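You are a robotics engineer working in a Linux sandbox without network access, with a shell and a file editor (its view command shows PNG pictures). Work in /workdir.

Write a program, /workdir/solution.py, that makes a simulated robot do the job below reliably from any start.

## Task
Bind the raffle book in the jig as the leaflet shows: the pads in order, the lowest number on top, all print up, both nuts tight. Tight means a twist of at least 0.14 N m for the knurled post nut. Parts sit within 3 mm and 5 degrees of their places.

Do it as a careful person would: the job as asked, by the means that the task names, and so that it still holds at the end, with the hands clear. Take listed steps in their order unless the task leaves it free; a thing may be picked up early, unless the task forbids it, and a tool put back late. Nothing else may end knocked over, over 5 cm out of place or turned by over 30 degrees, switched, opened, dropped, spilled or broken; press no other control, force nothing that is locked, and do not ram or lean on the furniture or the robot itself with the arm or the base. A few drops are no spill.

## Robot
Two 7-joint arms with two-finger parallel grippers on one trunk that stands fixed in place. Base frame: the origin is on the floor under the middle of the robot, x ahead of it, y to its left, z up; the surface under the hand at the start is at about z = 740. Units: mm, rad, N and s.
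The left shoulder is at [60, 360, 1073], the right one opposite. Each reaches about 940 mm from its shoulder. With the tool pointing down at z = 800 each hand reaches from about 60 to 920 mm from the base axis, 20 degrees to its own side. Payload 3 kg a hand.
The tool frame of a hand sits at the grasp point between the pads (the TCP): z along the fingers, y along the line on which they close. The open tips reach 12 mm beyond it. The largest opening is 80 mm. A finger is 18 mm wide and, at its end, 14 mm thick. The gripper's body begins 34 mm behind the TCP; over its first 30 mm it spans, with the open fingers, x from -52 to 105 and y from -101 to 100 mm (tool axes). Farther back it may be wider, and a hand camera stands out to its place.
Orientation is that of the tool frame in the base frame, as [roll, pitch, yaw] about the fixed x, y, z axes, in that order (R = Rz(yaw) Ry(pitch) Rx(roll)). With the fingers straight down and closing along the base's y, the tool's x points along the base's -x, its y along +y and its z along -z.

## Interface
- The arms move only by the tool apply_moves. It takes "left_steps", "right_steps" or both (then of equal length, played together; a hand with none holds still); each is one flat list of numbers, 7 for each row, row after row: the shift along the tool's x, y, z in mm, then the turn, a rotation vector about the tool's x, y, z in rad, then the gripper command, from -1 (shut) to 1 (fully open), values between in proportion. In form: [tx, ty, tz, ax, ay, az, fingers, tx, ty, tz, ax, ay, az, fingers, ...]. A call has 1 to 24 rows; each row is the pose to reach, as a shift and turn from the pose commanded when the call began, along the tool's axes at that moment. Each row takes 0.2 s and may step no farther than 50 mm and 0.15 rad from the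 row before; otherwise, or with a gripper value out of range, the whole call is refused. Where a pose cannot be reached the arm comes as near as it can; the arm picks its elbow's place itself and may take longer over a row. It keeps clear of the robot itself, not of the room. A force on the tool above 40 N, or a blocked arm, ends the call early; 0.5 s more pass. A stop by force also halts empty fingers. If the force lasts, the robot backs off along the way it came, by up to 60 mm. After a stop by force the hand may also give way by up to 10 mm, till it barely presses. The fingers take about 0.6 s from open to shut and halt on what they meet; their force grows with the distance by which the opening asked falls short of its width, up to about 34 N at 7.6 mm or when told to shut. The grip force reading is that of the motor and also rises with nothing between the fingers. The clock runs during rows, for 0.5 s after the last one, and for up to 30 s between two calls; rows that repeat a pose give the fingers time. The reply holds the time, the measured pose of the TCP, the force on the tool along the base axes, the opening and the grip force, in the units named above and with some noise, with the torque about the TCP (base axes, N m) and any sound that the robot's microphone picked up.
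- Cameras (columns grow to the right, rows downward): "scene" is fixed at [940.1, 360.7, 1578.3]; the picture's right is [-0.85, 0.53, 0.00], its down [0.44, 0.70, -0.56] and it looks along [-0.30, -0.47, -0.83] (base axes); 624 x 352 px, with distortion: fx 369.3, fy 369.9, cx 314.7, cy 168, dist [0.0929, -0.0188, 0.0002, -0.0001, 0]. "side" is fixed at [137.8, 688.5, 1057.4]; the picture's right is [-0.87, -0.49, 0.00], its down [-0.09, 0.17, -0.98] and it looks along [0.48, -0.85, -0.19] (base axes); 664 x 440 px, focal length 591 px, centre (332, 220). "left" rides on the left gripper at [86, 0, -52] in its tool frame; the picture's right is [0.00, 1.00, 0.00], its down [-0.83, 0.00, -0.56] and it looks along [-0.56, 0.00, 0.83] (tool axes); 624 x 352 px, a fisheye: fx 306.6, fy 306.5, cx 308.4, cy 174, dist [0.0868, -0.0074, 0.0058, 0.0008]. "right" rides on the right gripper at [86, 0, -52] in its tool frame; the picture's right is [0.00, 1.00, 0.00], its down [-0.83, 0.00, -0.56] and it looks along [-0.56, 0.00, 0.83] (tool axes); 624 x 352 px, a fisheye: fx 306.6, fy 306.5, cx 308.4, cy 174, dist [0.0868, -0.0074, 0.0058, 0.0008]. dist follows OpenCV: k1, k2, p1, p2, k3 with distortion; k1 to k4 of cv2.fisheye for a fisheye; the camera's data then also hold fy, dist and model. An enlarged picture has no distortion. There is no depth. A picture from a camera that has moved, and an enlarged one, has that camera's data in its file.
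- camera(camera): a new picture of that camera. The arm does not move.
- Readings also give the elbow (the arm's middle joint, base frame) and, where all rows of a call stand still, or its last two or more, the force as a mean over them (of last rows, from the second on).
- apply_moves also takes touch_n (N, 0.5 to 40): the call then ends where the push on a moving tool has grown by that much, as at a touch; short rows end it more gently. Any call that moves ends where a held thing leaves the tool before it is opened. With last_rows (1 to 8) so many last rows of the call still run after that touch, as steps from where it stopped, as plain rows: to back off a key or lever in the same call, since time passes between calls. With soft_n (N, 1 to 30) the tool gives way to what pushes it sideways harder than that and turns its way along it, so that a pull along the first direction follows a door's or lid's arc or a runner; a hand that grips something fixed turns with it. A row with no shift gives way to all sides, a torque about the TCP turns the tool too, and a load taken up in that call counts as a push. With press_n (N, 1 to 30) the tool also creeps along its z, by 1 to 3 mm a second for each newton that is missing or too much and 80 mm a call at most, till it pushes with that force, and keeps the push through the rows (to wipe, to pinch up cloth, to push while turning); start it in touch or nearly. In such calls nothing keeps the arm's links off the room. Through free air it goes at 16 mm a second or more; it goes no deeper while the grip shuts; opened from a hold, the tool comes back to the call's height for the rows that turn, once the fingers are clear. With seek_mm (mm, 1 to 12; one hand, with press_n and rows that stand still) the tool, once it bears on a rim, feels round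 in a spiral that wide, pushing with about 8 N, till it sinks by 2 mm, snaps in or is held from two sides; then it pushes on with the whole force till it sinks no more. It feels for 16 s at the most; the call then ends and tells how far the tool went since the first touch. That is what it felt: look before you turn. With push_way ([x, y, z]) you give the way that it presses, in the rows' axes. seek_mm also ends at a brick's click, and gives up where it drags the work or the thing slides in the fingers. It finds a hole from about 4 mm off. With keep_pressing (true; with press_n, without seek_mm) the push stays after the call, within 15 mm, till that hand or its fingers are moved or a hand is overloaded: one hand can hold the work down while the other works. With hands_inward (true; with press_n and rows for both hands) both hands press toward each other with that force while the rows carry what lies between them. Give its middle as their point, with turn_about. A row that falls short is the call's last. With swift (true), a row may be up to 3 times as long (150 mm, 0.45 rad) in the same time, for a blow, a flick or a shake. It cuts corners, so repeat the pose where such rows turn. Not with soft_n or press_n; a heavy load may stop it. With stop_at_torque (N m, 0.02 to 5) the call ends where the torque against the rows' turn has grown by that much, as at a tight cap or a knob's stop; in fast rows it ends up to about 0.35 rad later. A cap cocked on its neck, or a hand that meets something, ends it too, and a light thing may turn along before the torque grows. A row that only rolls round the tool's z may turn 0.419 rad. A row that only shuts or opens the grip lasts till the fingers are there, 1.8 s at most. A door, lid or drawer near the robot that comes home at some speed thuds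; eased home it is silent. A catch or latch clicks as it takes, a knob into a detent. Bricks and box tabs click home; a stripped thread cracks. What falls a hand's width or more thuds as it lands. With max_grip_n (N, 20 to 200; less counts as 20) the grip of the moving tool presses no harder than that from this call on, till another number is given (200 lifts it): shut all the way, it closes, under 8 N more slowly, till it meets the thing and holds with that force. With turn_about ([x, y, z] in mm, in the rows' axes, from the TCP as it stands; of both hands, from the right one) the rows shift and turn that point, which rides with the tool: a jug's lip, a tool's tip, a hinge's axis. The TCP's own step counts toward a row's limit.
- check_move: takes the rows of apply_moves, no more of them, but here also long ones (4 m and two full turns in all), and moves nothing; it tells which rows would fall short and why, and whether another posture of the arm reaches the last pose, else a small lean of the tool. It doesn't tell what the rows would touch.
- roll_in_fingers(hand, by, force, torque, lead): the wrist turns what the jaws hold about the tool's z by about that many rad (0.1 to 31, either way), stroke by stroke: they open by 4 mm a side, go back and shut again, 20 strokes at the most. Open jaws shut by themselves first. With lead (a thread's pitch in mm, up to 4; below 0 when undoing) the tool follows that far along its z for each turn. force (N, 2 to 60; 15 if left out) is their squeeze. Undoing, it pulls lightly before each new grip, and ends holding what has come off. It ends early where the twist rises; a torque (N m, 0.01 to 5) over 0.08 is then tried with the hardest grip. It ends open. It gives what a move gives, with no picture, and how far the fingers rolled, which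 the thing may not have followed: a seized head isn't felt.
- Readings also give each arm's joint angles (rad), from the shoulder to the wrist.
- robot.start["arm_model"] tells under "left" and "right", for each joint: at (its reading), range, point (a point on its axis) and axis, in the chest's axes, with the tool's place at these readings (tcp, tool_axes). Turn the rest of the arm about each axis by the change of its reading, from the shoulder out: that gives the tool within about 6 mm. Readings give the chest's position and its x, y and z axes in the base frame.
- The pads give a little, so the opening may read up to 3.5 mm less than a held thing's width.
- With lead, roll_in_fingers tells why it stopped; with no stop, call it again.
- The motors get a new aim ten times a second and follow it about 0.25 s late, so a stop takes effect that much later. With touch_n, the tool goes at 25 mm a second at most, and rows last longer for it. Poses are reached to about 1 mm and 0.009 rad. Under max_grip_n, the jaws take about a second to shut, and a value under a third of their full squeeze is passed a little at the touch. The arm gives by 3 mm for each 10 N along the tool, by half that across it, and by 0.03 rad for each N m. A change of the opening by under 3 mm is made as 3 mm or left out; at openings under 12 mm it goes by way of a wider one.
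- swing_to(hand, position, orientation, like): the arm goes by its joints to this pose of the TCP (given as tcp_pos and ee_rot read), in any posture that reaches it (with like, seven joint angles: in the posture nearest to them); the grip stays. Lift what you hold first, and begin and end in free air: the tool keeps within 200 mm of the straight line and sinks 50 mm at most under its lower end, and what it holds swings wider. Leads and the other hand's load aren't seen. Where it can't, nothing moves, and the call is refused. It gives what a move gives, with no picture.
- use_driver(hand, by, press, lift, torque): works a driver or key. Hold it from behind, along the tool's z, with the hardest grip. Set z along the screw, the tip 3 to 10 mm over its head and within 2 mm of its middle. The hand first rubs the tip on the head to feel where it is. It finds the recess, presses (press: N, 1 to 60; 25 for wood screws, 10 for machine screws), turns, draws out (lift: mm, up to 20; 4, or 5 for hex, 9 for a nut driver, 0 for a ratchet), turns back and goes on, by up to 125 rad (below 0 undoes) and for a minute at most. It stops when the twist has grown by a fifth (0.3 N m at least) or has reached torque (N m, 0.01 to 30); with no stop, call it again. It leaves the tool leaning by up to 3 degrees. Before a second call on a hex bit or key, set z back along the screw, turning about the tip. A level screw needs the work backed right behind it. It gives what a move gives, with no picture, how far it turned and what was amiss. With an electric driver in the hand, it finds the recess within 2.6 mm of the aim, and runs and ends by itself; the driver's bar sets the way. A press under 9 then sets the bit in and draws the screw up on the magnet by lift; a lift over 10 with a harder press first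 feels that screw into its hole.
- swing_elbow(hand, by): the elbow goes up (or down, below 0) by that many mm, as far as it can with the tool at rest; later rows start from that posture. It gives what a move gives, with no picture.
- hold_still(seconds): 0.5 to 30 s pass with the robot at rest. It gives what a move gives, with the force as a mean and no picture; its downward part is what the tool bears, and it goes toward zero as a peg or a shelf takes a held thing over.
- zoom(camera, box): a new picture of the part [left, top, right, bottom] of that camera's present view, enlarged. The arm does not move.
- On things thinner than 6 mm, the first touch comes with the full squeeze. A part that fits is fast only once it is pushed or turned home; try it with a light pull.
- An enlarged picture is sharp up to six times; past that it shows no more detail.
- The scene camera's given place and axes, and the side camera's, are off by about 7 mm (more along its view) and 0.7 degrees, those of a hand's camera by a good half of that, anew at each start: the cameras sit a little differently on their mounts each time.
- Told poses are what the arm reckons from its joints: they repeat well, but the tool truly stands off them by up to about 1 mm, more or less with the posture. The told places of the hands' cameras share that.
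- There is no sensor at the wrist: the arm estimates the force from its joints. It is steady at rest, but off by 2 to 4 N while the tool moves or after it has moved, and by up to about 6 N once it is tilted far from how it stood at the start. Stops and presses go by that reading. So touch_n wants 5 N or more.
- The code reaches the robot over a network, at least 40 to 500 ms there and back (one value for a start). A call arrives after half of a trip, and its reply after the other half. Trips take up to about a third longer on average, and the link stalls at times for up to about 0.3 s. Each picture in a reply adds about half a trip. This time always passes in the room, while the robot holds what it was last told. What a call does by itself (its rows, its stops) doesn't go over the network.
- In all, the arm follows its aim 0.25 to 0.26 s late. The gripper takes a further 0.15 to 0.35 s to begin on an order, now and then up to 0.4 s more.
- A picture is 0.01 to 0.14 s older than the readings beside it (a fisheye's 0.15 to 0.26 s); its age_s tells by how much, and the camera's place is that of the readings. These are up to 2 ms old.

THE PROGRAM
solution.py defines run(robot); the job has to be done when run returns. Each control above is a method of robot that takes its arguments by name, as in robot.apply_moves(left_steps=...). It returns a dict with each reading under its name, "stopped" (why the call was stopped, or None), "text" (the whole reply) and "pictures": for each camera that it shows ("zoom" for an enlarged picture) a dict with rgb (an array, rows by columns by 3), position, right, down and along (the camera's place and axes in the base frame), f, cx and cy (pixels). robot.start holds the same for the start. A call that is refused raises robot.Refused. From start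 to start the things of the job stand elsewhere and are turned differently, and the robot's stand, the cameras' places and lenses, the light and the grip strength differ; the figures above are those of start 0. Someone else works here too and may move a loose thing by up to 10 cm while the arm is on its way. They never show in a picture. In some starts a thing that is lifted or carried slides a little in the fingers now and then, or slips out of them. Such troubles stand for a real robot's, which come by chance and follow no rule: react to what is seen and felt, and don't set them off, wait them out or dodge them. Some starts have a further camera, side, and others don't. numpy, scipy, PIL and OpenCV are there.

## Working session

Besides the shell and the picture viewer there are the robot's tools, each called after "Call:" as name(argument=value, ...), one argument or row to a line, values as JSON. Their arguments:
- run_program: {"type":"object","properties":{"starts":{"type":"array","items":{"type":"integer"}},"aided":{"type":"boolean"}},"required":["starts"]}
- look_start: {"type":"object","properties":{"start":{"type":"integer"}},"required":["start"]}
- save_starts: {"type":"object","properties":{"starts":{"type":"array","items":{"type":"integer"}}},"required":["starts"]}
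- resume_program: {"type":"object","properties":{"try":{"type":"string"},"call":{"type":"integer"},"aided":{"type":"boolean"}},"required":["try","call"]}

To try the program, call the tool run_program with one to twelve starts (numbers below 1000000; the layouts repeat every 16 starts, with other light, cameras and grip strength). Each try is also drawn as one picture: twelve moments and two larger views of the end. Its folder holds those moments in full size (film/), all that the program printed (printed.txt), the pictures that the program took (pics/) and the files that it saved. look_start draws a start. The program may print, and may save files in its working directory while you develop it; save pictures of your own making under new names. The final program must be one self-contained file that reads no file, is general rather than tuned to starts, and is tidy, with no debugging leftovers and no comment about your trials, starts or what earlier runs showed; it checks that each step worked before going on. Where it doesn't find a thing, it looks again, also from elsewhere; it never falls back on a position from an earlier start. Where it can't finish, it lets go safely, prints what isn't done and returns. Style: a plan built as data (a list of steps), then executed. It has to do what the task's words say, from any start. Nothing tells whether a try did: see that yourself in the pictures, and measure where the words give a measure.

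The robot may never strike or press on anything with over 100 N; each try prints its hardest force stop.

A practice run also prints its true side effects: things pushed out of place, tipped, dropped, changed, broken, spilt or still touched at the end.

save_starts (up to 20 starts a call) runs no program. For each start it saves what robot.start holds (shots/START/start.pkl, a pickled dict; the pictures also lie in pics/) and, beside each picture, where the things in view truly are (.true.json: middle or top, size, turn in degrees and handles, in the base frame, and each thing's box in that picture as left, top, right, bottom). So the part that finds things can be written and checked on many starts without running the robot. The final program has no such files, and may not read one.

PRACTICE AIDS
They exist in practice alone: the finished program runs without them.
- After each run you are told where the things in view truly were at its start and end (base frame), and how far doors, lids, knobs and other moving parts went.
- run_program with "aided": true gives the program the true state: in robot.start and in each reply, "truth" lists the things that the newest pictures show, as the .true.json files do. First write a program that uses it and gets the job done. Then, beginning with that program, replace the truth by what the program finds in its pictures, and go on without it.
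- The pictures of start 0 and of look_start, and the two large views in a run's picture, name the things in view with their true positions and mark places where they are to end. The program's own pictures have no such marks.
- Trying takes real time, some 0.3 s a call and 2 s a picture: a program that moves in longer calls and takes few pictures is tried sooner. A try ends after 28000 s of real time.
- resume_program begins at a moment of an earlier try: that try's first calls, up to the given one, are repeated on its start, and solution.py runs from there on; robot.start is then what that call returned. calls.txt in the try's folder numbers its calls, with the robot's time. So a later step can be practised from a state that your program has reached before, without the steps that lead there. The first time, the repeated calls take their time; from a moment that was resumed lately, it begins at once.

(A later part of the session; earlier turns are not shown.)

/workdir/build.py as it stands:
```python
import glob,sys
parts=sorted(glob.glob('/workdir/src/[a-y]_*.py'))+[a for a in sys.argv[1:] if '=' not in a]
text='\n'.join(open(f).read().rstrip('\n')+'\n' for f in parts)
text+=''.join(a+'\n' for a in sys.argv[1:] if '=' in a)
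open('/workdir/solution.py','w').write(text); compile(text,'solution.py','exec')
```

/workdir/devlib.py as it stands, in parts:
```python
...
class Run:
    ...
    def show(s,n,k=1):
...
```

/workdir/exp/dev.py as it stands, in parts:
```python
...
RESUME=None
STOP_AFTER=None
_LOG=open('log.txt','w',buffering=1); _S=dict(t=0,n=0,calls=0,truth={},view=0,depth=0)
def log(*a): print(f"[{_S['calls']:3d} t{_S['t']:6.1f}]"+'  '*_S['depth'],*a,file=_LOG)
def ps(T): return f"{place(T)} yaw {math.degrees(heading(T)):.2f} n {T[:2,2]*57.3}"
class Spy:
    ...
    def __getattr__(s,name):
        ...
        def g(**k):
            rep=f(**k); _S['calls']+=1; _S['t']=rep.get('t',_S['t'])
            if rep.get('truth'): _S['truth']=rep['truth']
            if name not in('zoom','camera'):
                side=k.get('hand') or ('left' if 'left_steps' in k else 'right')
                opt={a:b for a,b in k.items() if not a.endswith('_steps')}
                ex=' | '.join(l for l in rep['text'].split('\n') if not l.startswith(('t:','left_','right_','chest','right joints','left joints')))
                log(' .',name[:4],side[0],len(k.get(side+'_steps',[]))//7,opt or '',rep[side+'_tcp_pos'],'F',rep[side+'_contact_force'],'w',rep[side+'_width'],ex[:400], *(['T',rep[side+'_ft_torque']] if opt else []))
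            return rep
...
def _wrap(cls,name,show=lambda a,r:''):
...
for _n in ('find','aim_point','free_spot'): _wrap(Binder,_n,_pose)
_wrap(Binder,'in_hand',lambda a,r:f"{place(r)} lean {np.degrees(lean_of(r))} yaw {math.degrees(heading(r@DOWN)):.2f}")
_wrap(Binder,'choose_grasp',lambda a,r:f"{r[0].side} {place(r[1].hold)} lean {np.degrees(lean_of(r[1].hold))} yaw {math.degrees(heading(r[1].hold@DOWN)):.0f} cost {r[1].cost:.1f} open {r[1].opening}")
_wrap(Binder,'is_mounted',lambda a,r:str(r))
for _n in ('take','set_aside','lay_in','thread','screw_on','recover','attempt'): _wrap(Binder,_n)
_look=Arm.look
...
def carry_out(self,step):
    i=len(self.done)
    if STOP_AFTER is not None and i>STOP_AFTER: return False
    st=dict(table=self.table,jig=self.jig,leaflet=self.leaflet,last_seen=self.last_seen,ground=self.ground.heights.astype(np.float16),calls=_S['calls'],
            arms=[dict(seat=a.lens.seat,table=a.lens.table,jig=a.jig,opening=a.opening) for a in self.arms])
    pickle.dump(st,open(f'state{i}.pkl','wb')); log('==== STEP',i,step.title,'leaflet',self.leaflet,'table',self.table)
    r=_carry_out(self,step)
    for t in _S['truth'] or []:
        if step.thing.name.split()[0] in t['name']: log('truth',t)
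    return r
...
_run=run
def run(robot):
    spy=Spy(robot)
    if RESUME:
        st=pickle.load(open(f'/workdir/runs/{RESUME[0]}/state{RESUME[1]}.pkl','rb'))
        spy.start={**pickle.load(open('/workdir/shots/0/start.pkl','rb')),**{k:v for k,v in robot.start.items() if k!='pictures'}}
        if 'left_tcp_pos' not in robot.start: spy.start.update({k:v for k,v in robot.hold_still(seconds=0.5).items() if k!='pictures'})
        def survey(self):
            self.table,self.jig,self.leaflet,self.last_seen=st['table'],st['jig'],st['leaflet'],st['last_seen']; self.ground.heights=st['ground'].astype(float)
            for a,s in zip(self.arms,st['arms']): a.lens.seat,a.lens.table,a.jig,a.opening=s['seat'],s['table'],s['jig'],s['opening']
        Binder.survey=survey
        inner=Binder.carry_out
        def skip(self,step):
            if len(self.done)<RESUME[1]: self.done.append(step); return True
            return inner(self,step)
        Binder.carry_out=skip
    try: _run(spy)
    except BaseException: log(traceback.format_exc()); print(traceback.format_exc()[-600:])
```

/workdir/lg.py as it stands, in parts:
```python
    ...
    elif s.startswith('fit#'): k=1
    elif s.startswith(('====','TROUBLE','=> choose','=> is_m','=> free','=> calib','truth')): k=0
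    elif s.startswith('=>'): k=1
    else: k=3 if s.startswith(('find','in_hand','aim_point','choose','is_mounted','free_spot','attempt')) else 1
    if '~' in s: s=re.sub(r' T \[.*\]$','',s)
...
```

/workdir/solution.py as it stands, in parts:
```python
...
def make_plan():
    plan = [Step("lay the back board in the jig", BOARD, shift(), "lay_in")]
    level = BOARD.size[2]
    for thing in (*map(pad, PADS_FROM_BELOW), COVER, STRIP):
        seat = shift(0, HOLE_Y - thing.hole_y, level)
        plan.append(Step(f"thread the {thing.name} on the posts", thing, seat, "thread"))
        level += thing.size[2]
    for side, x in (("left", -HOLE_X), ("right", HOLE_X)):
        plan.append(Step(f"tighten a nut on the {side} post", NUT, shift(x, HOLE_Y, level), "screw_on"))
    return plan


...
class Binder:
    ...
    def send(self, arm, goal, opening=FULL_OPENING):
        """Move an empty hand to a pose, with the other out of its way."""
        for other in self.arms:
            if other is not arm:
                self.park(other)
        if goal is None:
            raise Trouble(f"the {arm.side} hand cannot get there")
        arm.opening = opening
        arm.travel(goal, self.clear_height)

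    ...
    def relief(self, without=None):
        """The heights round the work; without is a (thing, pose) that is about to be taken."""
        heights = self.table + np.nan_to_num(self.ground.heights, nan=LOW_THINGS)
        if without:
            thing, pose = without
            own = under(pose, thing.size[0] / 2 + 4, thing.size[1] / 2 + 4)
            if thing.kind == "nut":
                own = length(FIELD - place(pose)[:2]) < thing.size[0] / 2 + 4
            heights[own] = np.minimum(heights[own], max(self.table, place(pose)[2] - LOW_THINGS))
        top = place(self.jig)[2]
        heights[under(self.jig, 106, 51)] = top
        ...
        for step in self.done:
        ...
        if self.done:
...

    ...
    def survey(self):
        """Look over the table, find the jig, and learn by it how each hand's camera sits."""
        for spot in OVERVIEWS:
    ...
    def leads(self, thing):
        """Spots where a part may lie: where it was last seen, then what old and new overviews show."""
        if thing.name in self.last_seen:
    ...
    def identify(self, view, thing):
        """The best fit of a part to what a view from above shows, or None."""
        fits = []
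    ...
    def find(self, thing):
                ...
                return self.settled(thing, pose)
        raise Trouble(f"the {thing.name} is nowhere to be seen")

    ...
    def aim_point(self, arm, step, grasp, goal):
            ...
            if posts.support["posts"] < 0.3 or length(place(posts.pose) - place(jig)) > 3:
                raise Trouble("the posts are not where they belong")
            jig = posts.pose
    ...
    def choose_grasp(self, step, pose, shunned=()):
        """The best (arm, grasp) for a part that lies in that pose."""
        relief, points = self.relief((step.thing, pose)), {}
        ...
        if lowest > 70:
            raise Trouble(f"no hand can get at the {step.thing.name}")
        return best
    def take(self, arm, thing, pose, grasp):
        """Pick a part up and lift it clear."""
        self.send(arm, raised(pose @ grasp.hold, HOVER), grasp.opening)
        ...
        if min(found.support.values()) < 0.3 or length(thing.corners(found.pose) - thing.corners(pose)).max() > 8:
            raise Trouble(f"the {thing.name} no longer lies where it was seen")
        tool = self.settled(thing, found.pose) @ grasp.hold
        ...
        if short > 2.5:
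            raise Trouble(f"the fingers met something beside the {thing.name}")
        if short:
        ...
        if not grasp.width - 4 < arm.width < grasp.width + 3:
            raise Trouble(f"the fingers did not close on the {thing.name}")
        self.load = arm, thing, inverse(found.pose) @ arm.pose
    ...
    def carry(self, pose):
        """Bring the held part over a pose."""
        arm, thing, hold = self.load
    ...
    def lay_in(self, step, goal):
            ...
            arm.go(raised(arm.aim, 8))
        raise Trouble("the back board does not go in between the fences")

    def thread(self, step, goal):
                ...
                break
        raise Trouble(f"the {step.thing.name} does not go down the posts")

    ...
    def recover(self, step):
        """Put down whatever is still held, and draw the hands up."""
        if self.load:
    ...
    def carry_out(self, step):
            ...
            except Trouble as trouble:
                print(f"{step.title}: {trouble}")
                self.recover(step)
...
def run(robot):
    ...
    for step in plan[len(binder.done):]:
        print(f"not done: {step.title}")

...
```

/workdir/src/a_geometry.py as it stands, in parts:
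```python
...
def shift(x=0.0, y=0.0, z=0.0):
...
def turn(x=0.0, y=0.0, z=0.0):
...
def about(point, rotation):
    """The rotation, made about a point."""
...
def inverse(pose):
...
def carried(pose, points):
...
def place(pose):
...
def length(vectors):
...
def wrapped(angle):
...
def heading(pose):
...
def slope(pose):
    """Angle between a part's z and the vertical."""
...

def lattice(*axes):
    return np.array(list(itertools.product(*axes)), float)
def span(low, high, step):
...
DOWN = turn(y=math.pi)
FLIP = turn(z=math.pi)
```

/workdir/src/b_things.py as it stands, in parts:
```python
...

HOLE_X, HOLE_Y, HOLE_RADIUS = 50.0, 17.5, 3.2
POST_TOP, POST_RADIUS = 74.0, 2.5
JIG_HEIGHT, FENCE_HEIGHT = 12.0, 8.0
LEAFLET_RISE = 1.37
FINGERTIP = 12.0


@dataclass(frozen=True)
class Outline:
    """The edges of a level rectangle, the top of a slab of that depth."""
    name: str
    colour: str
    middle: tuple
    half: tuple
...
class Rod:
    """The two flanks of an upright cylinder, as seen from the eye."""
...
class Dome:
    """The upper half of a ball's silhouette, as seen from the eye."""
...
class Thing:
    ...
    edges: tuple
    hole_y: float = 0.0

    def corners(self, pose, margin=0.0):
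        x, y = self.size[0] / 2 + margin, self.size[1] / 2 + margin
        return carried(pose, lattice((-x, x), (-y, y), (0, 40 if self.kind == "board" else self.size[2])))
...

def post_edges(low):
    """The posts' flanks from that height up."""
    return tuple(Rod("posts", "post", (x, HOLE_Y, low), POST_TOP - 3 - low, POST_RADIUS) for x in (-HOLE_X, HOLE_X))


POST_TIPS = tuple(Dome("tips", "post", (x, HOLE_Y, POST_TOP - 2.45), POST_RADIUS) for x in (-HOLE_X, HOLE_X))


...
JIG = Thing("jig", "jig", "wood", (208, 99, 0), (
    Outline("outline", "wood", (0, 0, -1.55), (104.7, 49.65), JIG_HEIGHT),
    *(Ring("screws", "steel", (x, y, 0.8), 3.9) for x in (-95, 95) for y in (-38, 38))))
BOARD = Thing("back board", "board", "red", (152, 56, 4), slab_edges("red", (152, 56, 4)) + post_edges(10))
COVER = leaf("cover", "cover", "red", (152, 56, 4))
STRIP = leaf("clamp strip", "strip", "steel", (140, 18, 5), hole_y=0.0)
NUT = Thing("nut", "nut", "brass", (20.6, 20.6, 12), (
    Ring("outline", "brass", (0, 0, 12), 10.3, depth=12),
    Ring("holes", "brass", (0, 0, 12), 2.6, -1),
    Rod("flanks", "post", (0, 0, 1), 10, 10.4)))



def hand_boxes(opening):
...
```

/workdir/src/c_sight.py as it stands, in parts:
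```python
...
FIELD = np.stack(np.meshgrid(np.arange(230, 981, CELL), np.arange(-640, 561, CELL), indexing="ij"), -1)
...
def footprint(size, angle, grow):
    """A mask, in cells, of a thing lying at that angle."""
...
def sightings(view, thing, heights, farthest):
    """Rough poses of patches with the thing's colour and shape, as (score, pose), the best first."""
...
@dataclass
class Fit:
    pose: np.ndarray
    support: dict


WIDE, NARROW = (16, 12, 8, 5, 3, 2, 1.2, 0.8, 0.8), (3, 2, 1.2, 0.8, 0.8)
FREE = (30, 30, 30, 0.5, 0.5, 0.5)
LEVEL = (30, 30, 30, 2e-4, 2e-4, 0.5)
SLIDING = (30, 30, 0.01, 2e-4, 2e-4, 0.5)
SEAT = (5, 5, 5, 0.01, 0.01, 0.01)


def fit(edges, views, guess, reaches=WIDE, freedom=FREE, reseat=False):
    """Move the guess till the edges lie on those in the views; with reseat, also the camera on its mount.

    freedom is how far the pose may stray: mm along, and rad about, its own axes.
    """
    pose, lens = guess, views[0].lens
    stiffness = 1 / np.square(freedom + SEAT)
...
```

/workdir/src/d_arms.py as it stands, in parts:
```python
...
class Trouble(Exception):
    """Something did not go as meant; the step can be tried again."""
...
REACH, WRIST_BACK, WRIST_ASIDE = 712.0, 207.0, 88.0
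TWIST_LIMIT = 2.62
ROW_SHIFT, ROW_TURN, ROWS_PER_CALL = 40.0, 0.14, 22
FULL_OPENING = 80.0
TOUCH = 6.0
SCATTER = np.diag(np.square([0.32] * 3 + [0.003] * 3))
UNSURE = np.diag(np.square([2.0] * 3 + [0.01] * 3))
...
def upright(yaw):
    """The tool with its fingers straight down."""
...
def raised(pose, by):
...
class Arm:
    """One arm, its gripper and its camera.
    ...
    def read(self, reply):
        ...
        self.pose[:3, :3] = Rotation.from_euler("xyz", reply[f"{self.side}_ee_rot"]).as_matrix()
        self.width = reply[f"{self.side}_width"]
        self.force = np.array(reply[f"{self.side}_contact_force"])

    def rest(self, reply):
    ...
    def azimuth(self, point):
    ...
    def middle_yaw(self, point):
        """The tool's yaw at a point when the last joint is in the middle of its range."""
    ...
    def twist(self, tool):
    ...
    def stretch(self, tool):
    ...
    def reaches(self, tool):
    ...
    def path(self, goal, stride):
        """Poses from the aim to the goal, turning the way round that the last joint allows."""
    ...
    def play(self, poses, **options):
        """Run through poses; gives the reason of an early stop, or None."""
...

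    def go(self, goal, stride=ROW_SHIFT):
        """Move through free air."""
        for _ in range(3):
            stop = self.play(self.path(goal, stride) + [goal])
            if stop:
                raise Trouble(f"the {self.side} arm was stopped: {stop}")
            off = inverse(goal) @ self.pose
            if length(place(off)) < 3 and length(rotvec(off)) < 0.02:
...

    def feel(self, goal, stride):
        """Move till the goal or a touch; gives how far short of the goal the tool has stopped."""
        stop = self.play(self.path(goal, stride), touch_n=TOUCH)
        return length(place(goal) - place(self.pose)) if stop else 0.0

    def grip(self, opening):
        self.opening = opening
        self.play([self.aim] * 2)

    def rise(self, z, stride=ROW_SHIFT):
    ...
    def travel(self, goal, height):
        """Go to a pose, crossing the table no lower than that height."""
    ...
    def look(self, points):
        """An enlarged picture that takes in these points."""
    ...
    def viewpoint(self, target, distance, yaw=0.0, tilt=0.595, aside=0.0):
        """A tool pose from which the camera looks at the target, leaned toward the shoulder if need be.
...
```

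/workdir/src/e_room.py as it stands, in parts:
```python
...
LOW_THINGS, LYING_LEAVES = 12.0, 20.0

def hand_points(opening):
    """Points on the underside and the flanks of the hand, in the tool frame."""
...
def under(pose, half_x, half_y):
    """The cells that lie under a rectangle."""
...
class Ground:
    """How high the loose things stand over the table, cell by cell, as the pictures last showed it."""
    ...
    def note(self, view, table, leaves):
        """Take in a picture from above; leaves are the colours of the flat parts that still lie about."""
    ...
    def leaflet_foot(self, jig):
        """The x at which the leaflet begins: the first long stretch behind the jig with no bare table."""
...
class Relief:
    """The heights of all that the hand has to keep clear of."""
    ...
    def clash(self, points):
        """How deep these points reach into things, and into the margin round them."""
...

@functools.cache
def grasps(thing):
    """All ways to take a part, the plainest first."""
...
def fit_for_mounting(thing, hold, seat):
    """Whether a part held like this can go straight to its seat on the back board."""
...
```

```bash
cd /workdir && cp -r src src_old1 && python - <<'EOF'
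import re
def sub(path, old, new, count=1):
    s=open(path).read(); assert s.count(old)>=1, (path, old); open(path,'w').write(s.replace(old,new) if count==0 else s.replace(old,new,count))
b='src/b_things.py'
sub(b,'''FINGERTIP = 12.0

''','''FINGERTIP = 12.0

# How far a fit may move a pose: mm along, and rad about, its own axes.
FREE = (30, 30, 30, 0.5, 0.5, 0.5)
LEVEL = (30, 30, 30, 2e-4, 2e-4, 0.5)
SLIDING = (30, 30, 0.01, 2e-4, 2e-4, 0.5)
UNTURNED = (30, 30, 30, 2e-4, 2e-4, 2e-4)

''')
sub(b,'''    hole_y: float = 0.0

''','''    hole_y: float = 0.0
    freedom: tuple = FREE

''')
sub(b,'''def post_edges(low):
    """The posts' flanks from that height up."""
    return tuple(Rod("posts", "post", (x, HOLE_Y, low), POST_TOP - 3 - low, POST_RADIUS) for x in (-HOLE_X, HOLE_X))


POST_TIPS = tuple(Dome("tips", "post", (x, HOLE_Y, POST_TOP - 2.45), POST_RADIUS) for x in (-HOLE_X, HOLE_X))
''','''def post_flanks(low, posts=POSTS):
    """The posts' flanks from that height up."""
    return tuple(Rod("posts", "post", (x, HOLE_Y, low), POST_TOP - 3 - low, POST_RADIUS) for x in posts)


def post_tips(posts):
    return tuple(Dome("tips", "post", (x, HOLE_Y, POST_TOP - 2.45), POST_RADIUS) for x in posts)
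''')
sub(b,'''HOLE_X, HOLE_Y, HOLE_RADIUS = 50.0, 17.5, 3.2
''','''POSTS, HOLE_Y, HOLE_RADIUS = (-50.0, 50.0), 17.5, 3.2
''')
sub(b,'for x in (-HOLE_X, HOLE_X))','for x in POSTS)')
sub(b,'post_edges(10)','post_flanks(10)')
sub(b,'''for y in (-38, 38))))''','''for y in (-38, 38))), freedom=LEVEL)''')
sub(b,'''10, 10.4)))


''','''10, 10.4)), freedom=UNTURNED)

''')
c='src/c_sight.py'
sub(c,'''FREE = (30, 30, 30, 0.5, 0.5, 0.5)
LEVEL = (30, 30, 30, 2e-4, 2e-4, 0.5)
SLIDING = (30, 30, 0.01, 2e-4, 2e-4, 0.5)
''','')
sub(c,'''class Fit:
    pose: np.ndarray
    support: dict
''','''class Fit:
    """A pose, and for each kind of edge in view the share of its points that were found there."""
    pose: np.ndarray
    support: dict

    def share(self, name):
        return self.support.get(name, 0.0)

    @property
    def weakest(self):
        return min(self.support.values(), default=0.0)
''')
sub(c,'''    """Move the guess till the edges lie on those in the views; with reseat, also the camera on its mount.

    freedom is how far the pose may stray: mm along, and rad about, its own axes.
    """
''','''    """Move the guess till the edges lie on those in the views; with reseat, also the camera on its mount."""
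''')
e='src/e_room.py'
sub(e,'(-HOLE_X, HOLE_X)','POSTS',0)
d='src/d_arms.py'
sub(d,'ROW_SHIFT, ROW_TURN, ROWS_PER_CALL = 40.0, 0.14, 22','ROW_SHIFT, ROW_TURN, ROW_ROLL, ROWS_PER_CALL = 40.0, 0.14, 0.4, 22')
sub(d,'TOUCH = 6.0','TOUCH = 6.0\nLIGHT_GRIP, FULL_GRIP = 20.0, 200.0')
sub(d,'''    def grip(self, opening):
        self.opening = opening
        self.play([self.aim] * 2)
''','''    def glide(self, goal, stride):
        """Move to a pose at which the held part may bear on something."""
        stop = self.play(self.path(goal, stride))
        if stop:
            raise Trouble(f"the {self.side} arm was stopped: {stop}")

    def roll(self, angle, sink=0.0):
        """Shift along the tool's z, then turn about it."""
        start = self.aim @ shift(z=sink)
        stop = self.play([start @ turn(z=part) for part in np.sign(angle) * span(0, abs(angle), ROW_ROLL)])
        if stop:
            raise Trouble(f"the {self.side} arm was stopped: {stop}")

    def grip(self, opening, force=FULL_GRIP):
        self.opening = opening
        self.play([self.aim] * 2, max_grip_n=force)
''')
sub(d,'''        self.width = reply[f"{self.side}_width"]
        self.force = np.array(reply[f"{self.side}_contact_force"])
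''','''        self.width = reply[f"{self.side}_width"]
''')
sub(d,'''    def go(self, goal, stride=ROW_SHIFT):
        """Move through free air."""
        for _ in range(3):
            stop = self.play(self.path(goal, stride) + [goal])
            if stop:
                raise Trouble(f"the {self.side} arm was stopped: {stop}")
''','''    def drive(self, poses):
        """Run through poses to their end."""
        stop = self.play(poses)
        if stop:
            raise Trouble(f"the {self.side} arm was stopped: {stop}")

    def go(self, goal, stride=ROW_SHIFT):
        """Move through free air."""
        for _ in range(3):
            self.drive(self.path(goal, stride) + [goal])
''')
sub(d,'''    def glide(self, goal, stride):
        """Move to a pose at which the held part may bear on something."""
        stop = self.play(self.path(goal, stride))
        if stop:
            raise Trouble(f"the {self.side} arm was stopped: {stop}")

''','')
sub(d,'''        stop = self.play([start @ turn(z=part) for part in np.sign(angle) * span(0, abs(angle), ROW_ROLL)])
        if stop:
            raise Trouble(f"the {self.side} arm was stopped: {stop}")
''','''        self.drive([start @ turn(z=part) for part in np.sign(angle) * span(0, abs(angle), ROW_ROLL)])
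''')
sub(d,'''    def feel(self, goal, stride):
        """Move till the goal or a touch; gives how far short of the goal the tool has stopped."""
        stop = self.play(self.path(goal, stride), touch_n=TOUCH)''','''    def feel(self, goal, stride, touch=TOUCH):
        """Move till the goal or a touch; gives how far short of the goal the tool has stopped."""
        stop = self.play(self.path(goal, stride), touch_n=touch)''')
EOF
cat > src/f_work.py <<'EOF'
# ---------------------------------------------------------------------- plan


@dataclass(frozen=True)
class Step:
    """What to do, by the named method of the Binder; seat is the part's pose in the back board's frame."""
    title: str
    action: str
    thing: Thing = None
    seat: np.ndarray = None


PADS_FROM_BELOW = ("orange", "blue", "green", "pink", "yellow", "white")
THREAD_LENGTH = 4.0


def make_plan():
    plan = [Step("find the jig", "survey"), Step("lay the back board in the jig", "lay_in", BOARD, shift())]
    level = BOARD.size[2]
    for thing in (*map(pad, PADS_FROM_BELOW), COVER, STRIP):
        plan.append(Step(f"thread the {thing.name} on the posts", "thread", thing, shift(0, HOLE_Y - thing.hole_y, level)))
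        level += thing.size[2]
    seats = {side: shift(x, HOLE_Y, level) for side, x in zip(("left", "right"), POSTS)}
    for side, seat in seats.items():
        plan += [Step(f"put a nut on the {side} post", "thread", NUT, raised(seat, THREAD_LENGTH)),
                 Step(f"tighten the {side} nut", "tighten", NUT, seat)]
    plan.append(Step("make sure that the left nut is still tight", "tighten", NUT, seats["left"]))
    return plan


# ---------------------------------------------------------------------- work

TABLE_GUESS = 740.0
TRIES = 10
HOVER = 50.0
RELAY_COST = 12.0

# Distance, yaw, tilt and sideways tilt of the views of the jig; x, y and yaw of the views of the table.
CALIBRATION_VIEWS = ((380, 0, 0.595, 0), (250, 0, 0, 0), (250, 0, 0.5, 0.45), (250, 0, 0.5, -0.45),
                     (250, -1.5, 0.2, 0), (250, 1.5, 0.7, 0), (250, 3.0, 0.1, 0), (200, 1.6, 0, 0))
OVERVIEWS = ((600, 170, 0.0), (640, 60, 1.2), (460, 330, -0.8), (740, 260, 0.5), (420, 100, 2.0))

# The back board enters with one corner first, which is then drawn against the fences. Each row gives that
# corner's distance from its place along and across the board, its height, and the board's roll and pitch.
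BOARD_ENTRY = ((3, 3, 12, 0.165, 0.066), (3, 3, 2.5, 0.165, 0.066), (-1, 3, 2.5, 0.165, 0.066),
               (-1, 3, 2.5, 0.165, 0), (0, -0.7, 2.5, 0.165, 0), (0, -1, 1.5, 0, 0))
NUDGES = ((0, 0), (0, 0), (1.2, 0), (-1.2, 0), (0, 1.2), (0, -1.2))

# The jaws meet a nut on eight flats. While it runs free they stay shut on two of these. Once it is seated its
# corners force them apart, which takes a twist of 7.9 mm times the grip: 0.2 N m or more at the full grip.
FLAT = math.tau / 8
RUN_DOWN, PULL_UP = (7 / 3 * FLAT, 7 / 3 * FLAT, 4 / 3 * FLAT), (FLAT / 6,) * 14
FORCED_APART = 0.4
NUT_OPENING, NUT_PRESS, STROKES = 30.0, 1.0, 18


@dataclass
class Load:
    """A part in a hand: the tool's pose in the part's frame, and where the part was taken from."""
    arm: Arm
    thing: Thing
    hold: np.ndarray
    origin: np.ndarray

    @property
    def pose(self):
        return self.arm.pose @ inverse(self.hold)


def pushed_open(widths):
    """Whether the jaws sank onto a pair of flats and were then forced apart; reads no more widths than it must."""
    widest, narrowest = -math.inf, math.inf
    for width in widths:
        if width > narrowest + FORCED_APART:
            return True
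        widest = max(widest, width)
        if width < widest - FORCED_APART:
            narrowest = min(narrowest, width)
    return False


class Binder:
    """Carries out the steps, and keeps what is known of the work."""

    def __init__(self, robot, plan):
        self.robot = robot
        self.arms = [Arm(robot, side) for side in ("left", "right")]
        self.loose = [step.thing for step in plan if step.action in ("lay_in", "thread")]
        self.mounted, self.load, self.shunned = [], None, []
        self.ground = Ground()
        self.table, self.jig, self.leaflet = TABLE_GUESS, None, FIELD[-1, 0, 0]
        self.overviews, self.last_seen = [], {}

    # ---- moving about

    @property
    def post_top(self):
        return self.table + JIG_HEIGHT + POST_TOP

    @property
    def clear_height(self):
        return self.post_top + 45

    def park(self, arm):
        home = shift(480, arm.sign * 480, self.table + 280) @ upright(0)
        if length(place(arm.aim) - place(home)) > 20:
            arm.travel(home, self.clear_height)

    def send(self, arm, goal, opening=FULL_OPENING):
        """Move an empty hand to a pose, with the other out of its way."""
        if goal is None:
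            raise Trouble(f"the {arm.side} hand cannot get there")
        for other in self.arms:
            if other is not arm:
                self.park(other)
        if length(place(goal) - place(arm.aim)) > 6:
            arm.rise(min(self.clear_height, place(goal)[2]))
        arm.opening = opening
        arm.travel(goal, self.clear_height)

    def nearest_arm(self, point):
        return min(self.arms, key=lambda arm: length(arm.shoulder - point))

    def relief(self, without=None):
        """The heights round the work; without is a (thing, pose) that is about to be taken."""
        heights = self.table + np.nan_to_num(self.ground.heights, nan=LOW_THINGS)
        if without:
            thing, pose = without
            own = under(pose, thing.size[0] / 2 + 4, thing.size[1] / 2 + 4)
            if thing is NUT:
                own = length(FIELD - place(pose)[:2]) < thing.size[0] / 2 + 4
            heights[own] = np.minimum(heights[own], max(self.table, place(pose)[2] - LOW_THINGS))
        top = place(self.jig)[2]
        heights[under(self.jig, 106, 51)] = top
        heights[under(self.jig, 84, 36) & ~under(self.jig, 44, 36)] = top + FENCE_HEIGHT
        for step in self.mounted:
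            size = step.thing.size
            heights[under(self.jig @ step.seat, size[0] / 2 + 1, size[1] / 2 + 1)] = top + step.seat[2, 3] + size[2]
        if self.mounted:
            for x in POSTS:
                heights[under(self.jig @ shift(x, HOLE_Y), 4, 4)] = self.post_top
        return Relief(np.maximum(heights, self.table + LEAFLET_RISE * (FIELD[..., 0] - self.leaflet + 3)))

    # ---- looking

    def look_down(self, arm, spot, distance, radius, yaw=0.0):
        self.send(arm, arm.viewpoint(spot, distance, yaw))
        view = arm.look(spot + np.outer((-radius, 0, radius), arm.pose[:3, 1]))
        self.ground.note(view, self.table, {thing.colour for thing in self.loose if thing is not NUT})
        return view

    def overview(self, arm, x, y, yaw):
        view = self.look_down(arm, np.array([x, arm.sign * y, self.table + 10]), 420, 400, yaw)
        self.overviews.append(view)
        return view

    def calibrate(self, arm, rough):
        """Learn from views of the jig how this hand's camera sits; gives whether the jig is really there."""
        views = []
        for spot in CALIBRATION_VIEWS:
            tool = arm.viewpoint(place(rough), *spot)
            if tool is not None and place(tool)[2] > self.clear_height - 10:
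                self.send(arm, tool)
                views.append(arm.look(JIG.corners(rough, 12)))
        if len(views) < 3:
            return False
        arm.lens.seat = np.eye(4)
        found = fit(JIG.edges, views, rough, WIDE, LEVEL, reseat=True)
        found = fit(JIG.edges, views, found.pose, NARROW, LEVEL, reseat=True)
        arm.jig = found.pose
        return found.share("outline") > 0.4 and found.share("screws") > 0.25

    def leads(self, thing):
        """Spots where a part may lie: where it was last seen, then what old and new overviews show."""
        if thing.name in self.last_seen:
            yield self.last_seen[thing.name]
        heights = [self.table + thing.size[2] + lift for lift in (0, LOW_THINGS)]
        fresh = ([self.overview(arm, *spot)] for spot in OVERVIEWS for arm in self.arms)
        for views in itertools.chain([self.overviews[-2:]], fresh):
            found = [item for view in views for item in sightings(view, thing, heights, self.leaflet)]
            tried = []
            for _, rough in sorted(found, key=lambda item: -item[0]):
                if len(tried) < 2 and all(length(place(rough) - spot) > 60 for spot in tried):
                    tried.append(place(rough))
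                    yield place(rough)

    def is_sound(self, thing, found):
        """Whether a fit shows that part, and not one that is already bound in."""
        bound = any(step.thing is thing and length(place(self.jig @ step.seat) - place(found.pose)) < 20
                    for step in self.mounted)
        height = place(found.pose)[2] - self.table
        return found.weakest > 0.45 and -6 < height < 100 and not bound

    def identify(self, view, thing):
        """The best fit of a part to what a view from above shows, or None."""
        fits = []
        heights = [self.table + thing.size[2] + lift for lift in (0, LOW_THINGS, 35, 60, 85)]
        for _, rough in sightings(view, thing, heights, self.leaflet)[:6]:
            flips = [shift()] if thing.kind in ("nut", "strip") else [shift(), FLIP]
            fits += [fit(thing.edges, [view], rough @ flip, WIDE, thing.freedom) for flip in flips]
            sound = [found for found in fits if self.is_sound(thing, found)]
            if sound:
                return max(sound, key=lambda found: sum(found.support.values())).pose
        return None

    def find(self, thing):
        for spot in self.leads(thing):
            spot = np.array([*spot[:2], self.table + 15])
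            pose = self.identify(self.look_down(self.nearest_arm(spot), spot, 270, 175), thing)
            if pose is not None:
                self.last_seen[thing.name] = place(pose)
                return levelled(pose)
        raise Trouble(f"the {thing.name} is nowhere to be seen")

    def view_book(self, arm, tool):
        """Look at the jig from over that pose of the tool; gives the view and the jig's pose in it."""
        self.send(arm, raised(tool, self.post_top + 34 - place(tool)[2]))
        view = arm.look(JIG.corners(arm.jig, 4))
        return view, fit(JIG.edges, [view], arm.jig, NARROW, LEVEL).pose

    def aim_point(self, arm, step, hold, seat):
        """A seat's pose as this hand's camera sees it from the mounting posture."""
        view, jig = self.view_book(arm, self.jig @ seat @ hold)
        if step.thing is BOARD:
            return jig @ seat
        posts = [seat[0, 3]] if step.thing is NUT else POSTS
        edges = post_flanks(min(seat[2, 3] + 2, POST_TOP - 11), posts) + post_tips(posts)
        found = fit(edges, [view], jig, NARROW, SLIDING)
        if found.share("posts") < 0.3 or length(place(found.pose @ seat) - place(jig @ seat)) > 3:
            raise Trouble("the posts are not where they belong")
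        return found.pose @ seat

    def inspect(self, arm, step, tool):
        """Look at a part in the book; gives its pose, and that pose in the frame of its seat."""
        thing = step.thing
        view, jig = self.view_book(arm, tool)
        found = fit(thing.edges, [view], jig @ step.seat, WIDE, thing.freedom)
        if found.share("outline") < 0.4:
            raise Trouble(f"the {thing.name} is not to be seen in the book")
        return found.pose, inverse(jig @ step.seat) @ found.pose

    def regard_load(self):
        """See how the held part really sits in the fingers."""
        load = self.load
        view = load.arm.look(load.thing.corners(load.pose, 3))
        found = fit(load.thing.edges, [view], load.pose, WIDE, load.thing.freedom)
        if found.share("outline") < 0.35:
            raise Trouble(f"the {load.thing.name} does not sit in the fingers as expected")
        load.hold = inverse(found.pose) @ view.tool
        return load.hold

    # ---- taking and setting down

    def mounting_seat(self, arm, step, hold):
        """The part's seat, turned to suit, if this hand can mount it with this hold; else None."""
        turns = {"nut": np.arange(8) * FLAT, "strip": (0, math.pi)}.get(step.thing.kind, (0,))
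        seats = [step.seat @ turn(z=angle) for angle in turns]
        for seat in sorted(seats, key=lambda seat: abs(arm.twist(self.jig @ seat @ hold))):
            tool = self.jig @ seat @ hold
            if arm.reaches(tool) and arm.reaches(raised(tool, 90)) and fit_for_mounting(step.thing, hold, seat):
                return seat
        return None

    def choose_grasp(self, step, pose):
        """The best (arm, grasp) for a part that lies in that pose."""
        relief = self.relief((step.thing, pose))
        best, lowest = None, math.inf
        for grasp in grasps(step.thing):
            if grasp.cost >= lowest:
                break
            tool = pose @ grasp.hold
            for arm in self.arms:
                if not (arm.reaches(tool) and arm.reaches(raised(tool, 100))):
                    continue
                hard, soft = relief.clash(carried(tool, hand_points(grasp.opening)))
                cost = grasp.cost + 6 * hard + min(0.4 * soft, 5)
                cost += (arm.stretch(tool) / REACH) ** 4 + 0.3 * abs(arm.twist(tool))
                cost += 8 * sum(arm is other and grasp is failed for other, failed in self.shunned)
                if cost < lowest and self.mounting_seat(arm, step, grasp.hold) is None:
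                    cost += RELAY_COST
                if cost < lowest:
                    best, lowest = (arm, grasp), cost
        if lowest > 70:
            raise Trouble(f"no hand can get at the {step.thing.name}")
        return best

    def take(self, arm, thing, pose, grasp):
        """Pick a part up and lift it clear."""
        self.send(arm, raised(pose @ grasp.hold, HOVER), grasp.opening)
        view = arm.look(thing.corners(pose, 12))
        found = fit(thing.edges, [view], pose, WIDE, thing.freedom)
        if found.weakest < 0.3 or length(thing.corners(found.pose) - thing.corners(pose)).max() > 8:
            raise Trouble(f"the {thing.name} no longer lies where it was seen")
        pose = levelled(found.pose)
        tool = pose @ grasp.hold
        self.shunned.append((arm, grasp))
        arm.go(raised(tool, 24), 20)
        short = arm.feel(tool, 3)
        if short > 2.5:
            raise Trouble(f"the fingers met something beside the {thing.name}")
        if short:
            arm.go(raised(arm.aim, 0.8))
        arm.grip(0)
        if not grasp.width - 4 < arm.width < grasp.width + 3:
            raise Trouble(f"the fingers did not close on the {thing.name}")
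        self.shunned.pop()
        self.load = Load(arm, thing, inverse(found.pose) @ arm.pose, pose)
        arm.go(raised(arm.aim, 20), 8)

    def carry(self, pose):
        """Bring the held part over a pose."""
        floor = self.post_top + 14 if self.mounted else self.table + 45
        goal = raised(pose, max(0.0, floor - place(pose)[2])) @ self.load.hold
        self.load.arm.travel(goal, place(goal)[2])

    def release(self):
        load, self.load = self.load, None
        self.last_seen[load.thing.name] = place(load.pose)
        load.arm.grip(30 if load.thing is BOARD else min(load.arm.width + 14, FULL_OPENING))
        load.arm.go(raised(load.arm.aim, 20), 10)

    def free_spot(self, step):
        """A pose on the bare table where the held part can be left to be taken more squarely, or None."""
        arm, thing, hold = self.load.arm, self.load.thing, self.load.hold
        relief, points = self.relief(), hand_points(round(arm.width) + 14)
        taken = (relief.heights > self.table + 1).astype(np.float32)
        middle = place(self.jig)[:2] - (150, 0)
        options = []
        for yaw in heading(self.jig) + np.array([0, 0.5, -0.5]):
            room = footprint((thing.size[0] + 20, thing.size[1] + (20 if thing is NUT else 50)), yaw, 0)
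            free = cv2.filter2D(taken, -1, room, borderType=cv2.BORDER_REPLICATE) < 0.5
            spots = FIELD[::5, ::5][free[::5, ::5]]
            options += [(length(spot - middle) + 60 * abs(yaw - heading(self.jig)), *spot, yaw) for spot in spots]
        plain = [(other, grasp.hold) for grasp in grasps(thing) for other in self.arms
                 if grasp.cost < 4 and slope(DOWN @ grasp.hold) < 0.01
                 and self.mounting_seat(other, step, grasp.hold) is not None]
        for _, x, y, yaw in sorted(options)[:400]:
            for extra in np.arange(8) * FLAT if thing is NUT else (0, math.pi):
                pose = shift(x, y, self.table) @ turn(z=yaw + extra)
                hand = carried(pose @ hold, points)
                hand[:, 2] += max(0.0, self.table - hand[:, 2].min())
                if arm.reaches(pose @ hold) and relief.clash(hand)[1] < 1 and any(
                        other.reaches(pose @ square) and relief.clash(carried(pose @ square, points))[1] < 1
                        for other, square in plain):
                    return pose
        return None

    def set_down(self, pose):
        arm, hold = self.load.arm, self.load.hold
        self.carry(pose)
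        arm.go(raised(pose, 22) @ hold)
        if not arm.feel(raised(pose, 9) @ hold, 4):
            arm.feel(raised(pose, -1.5) @ hold, 1.5)
        self.release()

    def set_aside(self, step):
        """Leave the held part on a free spot, or else where it came from."""
        spot = self.free_spot(step)
        self.set_down(self.load.origin if spot is None else spot)

    # ---- mounting

    def lower_between_fences(self, step, goal):
        arm = self.load.arm
        corner = np.array([-arm.sign * BOARD.size[0] / 2, -BOARD.size[1] / 2, 0])
        poses = [goal @ shift(arm.sign * along, across, height) @ about(corner, turn(x=roll) @ turn(y=-arm.sign * pitch))
                 for along, across, height, roll, pitch in BOARD_ENTRY]
        for _ in range(3):
            arm.go(raised(poses[0], 4) @ self.load.hold, 15)
            hold = self.regard_load()
            arm.go(poses[0] @ hold)
            if not arm.feel(poses[1] @ hold, 1.5):
                for pose in poses[2:]:
                    arm.drive(arm.path(pose @ hold, 2.0))
                if arm.feel(raised(goal, -1) @ hold, 1.0) < 3:
                    return
            arm.go(raised(arm.aim, 14), 5)
        raise Trouble("the back board does not go in between the fences")

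    def slide_down_posts(self, step, goal):
        arm = self.load.arm
        tips = POST_TOP - step.seat[2, 3]
        for nudge in NUDGES:
            hold = self.load.hold
            tool = goal @ shift(*nudge) @ hold
            arm.go(raised(tool, tips + 4))
            if not arm.feel(raised(tool, max(tips - 10, 3)), 1.5):
                moved = hold @ inverse(self.regard_load())
                if slope(moved) < 0.035 and moved[2, 3] < 2.5:
                    if not arm.feel(raised(tool, 3), 5) and arm.feel(raised(tool, -1), 1.0) < 3:
                        return
            arm.go(raised(tool, tips + 12), 6)
            if not fit_for_mounting(step.thing, self.regard_load(), inverse(self.jig) @ goal):
                break
        raise Trouble(f"the {step.thing.name} does not go down the posts")

    def bring(self, step, insert):
        """Fetch a part and put it in its seat by insert; gives whether it is there."""
        thing = step.thing
        pose = self.find(thing)
        if is_home(thing, inverse(self.jig @ step.seat) @ pose, slack=2):
            arm = self.nearest_arm(place(pose))
            tool = shift(*place(pose)) @ upright(arm.azimuth(place(pose)))
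            if self.confirm(arm, step, tool):
                return True
        arm, grasp = self.choose_grasp(step, pose)
        seat = self.mounting_seat(arm, step, grasp.hold)
        goal = None if seat is None else self.aim_point(arm, step, grasp.hold, seat)
        self.take(arm, thing, pose, grasp)
        if seat is not None:
            self.carry(goal)
        hold = self.regard_load()
        if seat is None or not fit_for_mounting(thing, hold, seat):
            self.set_aside(step)
            return False
        insert(step, goal)
        self.release()
        return self.confirm(arm, step, arm.aim)

    def confirm(self, arm, step, tool):
        """Whether a part is seen in its seat; if so it counts as mounted from now on."""
        if not is_home(step.thing, self.inspect(arm, step, tool)[1]):
            return False
        self.mounted.append(step)
        self.loose.remove(step.thing)
        self.last_seen.pop(step.thing.name)
        return True

    def stroke(self, arm, force, angles):
        """Turn the open hand back, grip the nut and turn it on; yields the jaws' width as it goes."""
        back = sum(RUN_DOWN) / 2 - arm.twist(arm.aim)
        if back > 0.05:
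            arm.grip(NUT_OPENING, force)
            arm.roll(-back / 2, -NUT_PRESS)
            arm.roll(-back / 2)
        arm.grip(0, force)
        yield arm.width
        for number, angle in enumerate(angles):
            arm.roll(angle, 0.0 if number else NUT_PRESS)
            yield arm.width

    # ---- the plan's actions; each gives whether its step is done

    def survey(self, step):
        """Look over the table, find the jig, and learn by it how each hand's camera sits."""
        for spot in OVERVIEWS:
            views = [self.overview(arm, *spot) for arm in self.arms]
            found = [item for view in views for item in sightings(view, JIG, [self.table + JIG_HEIGHT], self.leaflet)]
            for _, rough in sorted(found, key=lambda item: -item[0])[:2]:
                rough = rough if rough[0, 1] > 0 else rough @ FLIP
                if all(self.calibrate(arm, rough) for arm in reversed(self.arms)):
                    self.jig = self.arms[1].jig
                    self.table = np.mean([place(arm.jig)[2] for arm in self.arms]) - JIG_HEIGHT
                    self.leaflet = self.ground.leaflet_foot(self.jig)
                    return True
        raise Trouble("the jig is nowhere to be seen")

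    def lay_in(self, step):
        return self.bring(step, self.lower_between_fences)

    def thread(self, step):
        return self.bring(step, self.slide_down_posts)

    def tighten(self, step):
        """Run a nut down with a light grip, then pull it up with the full grip."""
        spot = place(self.jig @ step.seat)
        arm = self.nearest_arm(spot)
        nut, _ = self.inspect(arm, step, shift(*spot) @ upright(arm.middle_yaw(spot)))
        height = place(arm.jig @ step.seat)[2] + FINGERTIP + NUT_PRESS + 1.5
        tool = shift(*place(nut)[:2], height) @ upright(arm.middle_yaw(spot) + sum(RUN_DOWN) / 2)
        arm.opening = NUT_OPENING
        arm.go(raised(tool, 24))
        if arm.feel(tool, 3) > 2:
            raise Trouble("the fingers met something beside the nut")
        for _ in range(STROKES):
            widths = list(self.stroke(arm, LIGHT_GRIP, RUN_DOWN))
            if min(widths) < NUT.size[0] - 4:
                raise Trouble("the fingers did not close on the nut")
            if np.ptp(widths) > FORCED_APART and pushed_open(self.stroke(arm, FULL_GRIP, PULL_UP)):
                arm.grip(NUT_OPENING)
                arm.go(raised(arm.aim, 20), 10)
                return is_home(NUT, self.inspect(arm, step, arm.aim)[1])
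        raise Trouble("the nut does not come tight")

    # ---- carrying out a step

    def let_go(self, step):
        """Put down whatever is still held, and draw the hands up."""
        if self.load:
            self.last_seen[self.load.thing.name] = place(self.load.pose)
            self.load.arm.grip(0)
            if self.load.arm.width > 3:
                self.set_aside(step)
            self.load = None
        for arm in self.arms:
            if not arm.opening:
                arm.grip(min(arm.width + 12, FULL_OPENING))
            arm.rise(self.clear_height, 20)

    def carry_out(self, step):
        """Try a step till it is done; gives whether it is."""
        self.shunned, troubled = [], False
        for _ in range(TRIES):
            try:
                if troubled:
                    self.let_go(step)
                troubled = False
                if getattr(self, step.action)(step):
                    return True
            except (Trouble, self.robot.Refused) as trouble:
                print(f"{step.title}: {trouble}")
                troubled = True
        return False

    def withdraw(self, step):
        """Let go of everything and take both hands clear of the work."""
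        for _ in range(3):
            try:
                self.let_go(step)
                for arm in self.arms:
                    self.park(arm)
                return
            except (Trouble, self.robot.Refused) as trouble:
                print(f"take the hands clear: {trouble}")
        print("not done: take the hands clear")


def run(robot):
    steps = make_plan()
    binder = Binder(robot, steps)
    while steps and binder.carry_out(steps[0]):
        steps.pop(0)
    binder.withdraw(steps[0] if steps else None)
    for step in steps:
        print(f"not done: {step.title}")
EOF
python - <<'EOF'
def sub(path, old, new):
    s=open(path).read(); assert s.count(old)==1, (path, old); open(path,'w').write(s.replace(old,new))
e='/workdir/src/e_room.py'
sub(e,'def hand_points(opening):','@functools.cache\ndef hand_points(opening):')
s=open(e).read()
s+='''

def is_home(thing, off, slack=1):
    """Whether a part, whose pose is given in its seat's frame, sits in that seat."""
    askew = {"nut": 0.0, "strip": wrapped(2 * heading(off)) / 2}.get(thing.kind, heading(off))
    misses = length(place(off)[:2]) / 2.5, abs(off[2, 3]) / 3.2, slope(off) / 0.03, abs(askew) / 0.05
    return max(misses) < slack
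'''
open(e,'w').write(s)
sub('/workdir/src/a_geometry.py','def lattice(','''def levelled(pose):
    """The pose, made level if it nearly is."""
    return shift(*place(pose)) @ turn(z=heading(pose)) if slope(pose) < 0.03 else pose


def lattice(''')
d='/workdir/exp/dev.py'
s=open(d).read()
s=s.replace("_wrap(Binder,'in_hand',","_wrap(Binder,'regard_load',").replace("_wrap(Binder,'is_mounted',lambda a,r:str(r))","_wrap(Binder,'inspect',lambda a,r:ps(r[1]))\n_wrap(Binder,'confirm',lambda a,r:str(r))")
s=s.replace("('take','set_aside','lay_in','thread','screw_on','recover','attempt')","('take','set_aside','lower_between_fences','slide_down_posts','tighten','let_go','bring')")
s=s.replace("i=len(self.done)","i=_S['step']; _S['step']+=1\n    if RESUME and i<RESUME[1]:\n        if i==0: self.survey(step)\n        elif step.action!='tighten': self.mounted.append(step); self.loose.remove(step.thing)\n        return True")
s=s.replace("view=0,depth=0","view=0,depth=0,step=0").replace("if step.thing.name.split()[0] in t['name']","if step.thing and step.thing.name.split()[0] in t['name']")
s=s.replace("def survey(self):","def survey(self,step):")
i=s.index("        inner=Binder.carry_out"); j=s.index("    try: _run(spy)")
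s=s[:i]+s[j:]
s=s.replace("'w',rep[side+'_width'],","'w',rep[side+'_width'],*(['g',rep[side+'_grasp_force']] if 'max_grip_n' in k else []),")
s=s.replace("*(['T',rep[side+'_ft_torque']] if opt else []))","*(['T',rep[side+'_ft_torque']] if 'touch_n' in opt else []))")
open(d,'w').write(s)
l='/workdir/lg.py'
s=open(l).read()
s=s.replace("'=> is_m'","'=> confirm'").replace("('find','in_hand','aim_point','choose','is_mounted','free_spot','attempt')","('find','regard','aim_point','choose','confirm','inspect','free_spot','bring')")
open(l,'w').write(s)
EOF
python build.py exp/dev.py && python -c "
import solution" && rm -f log.txt && python -m pyflakes solution.py 2>&1 | head
```

```text
python3.13: No module named pyflakes
```

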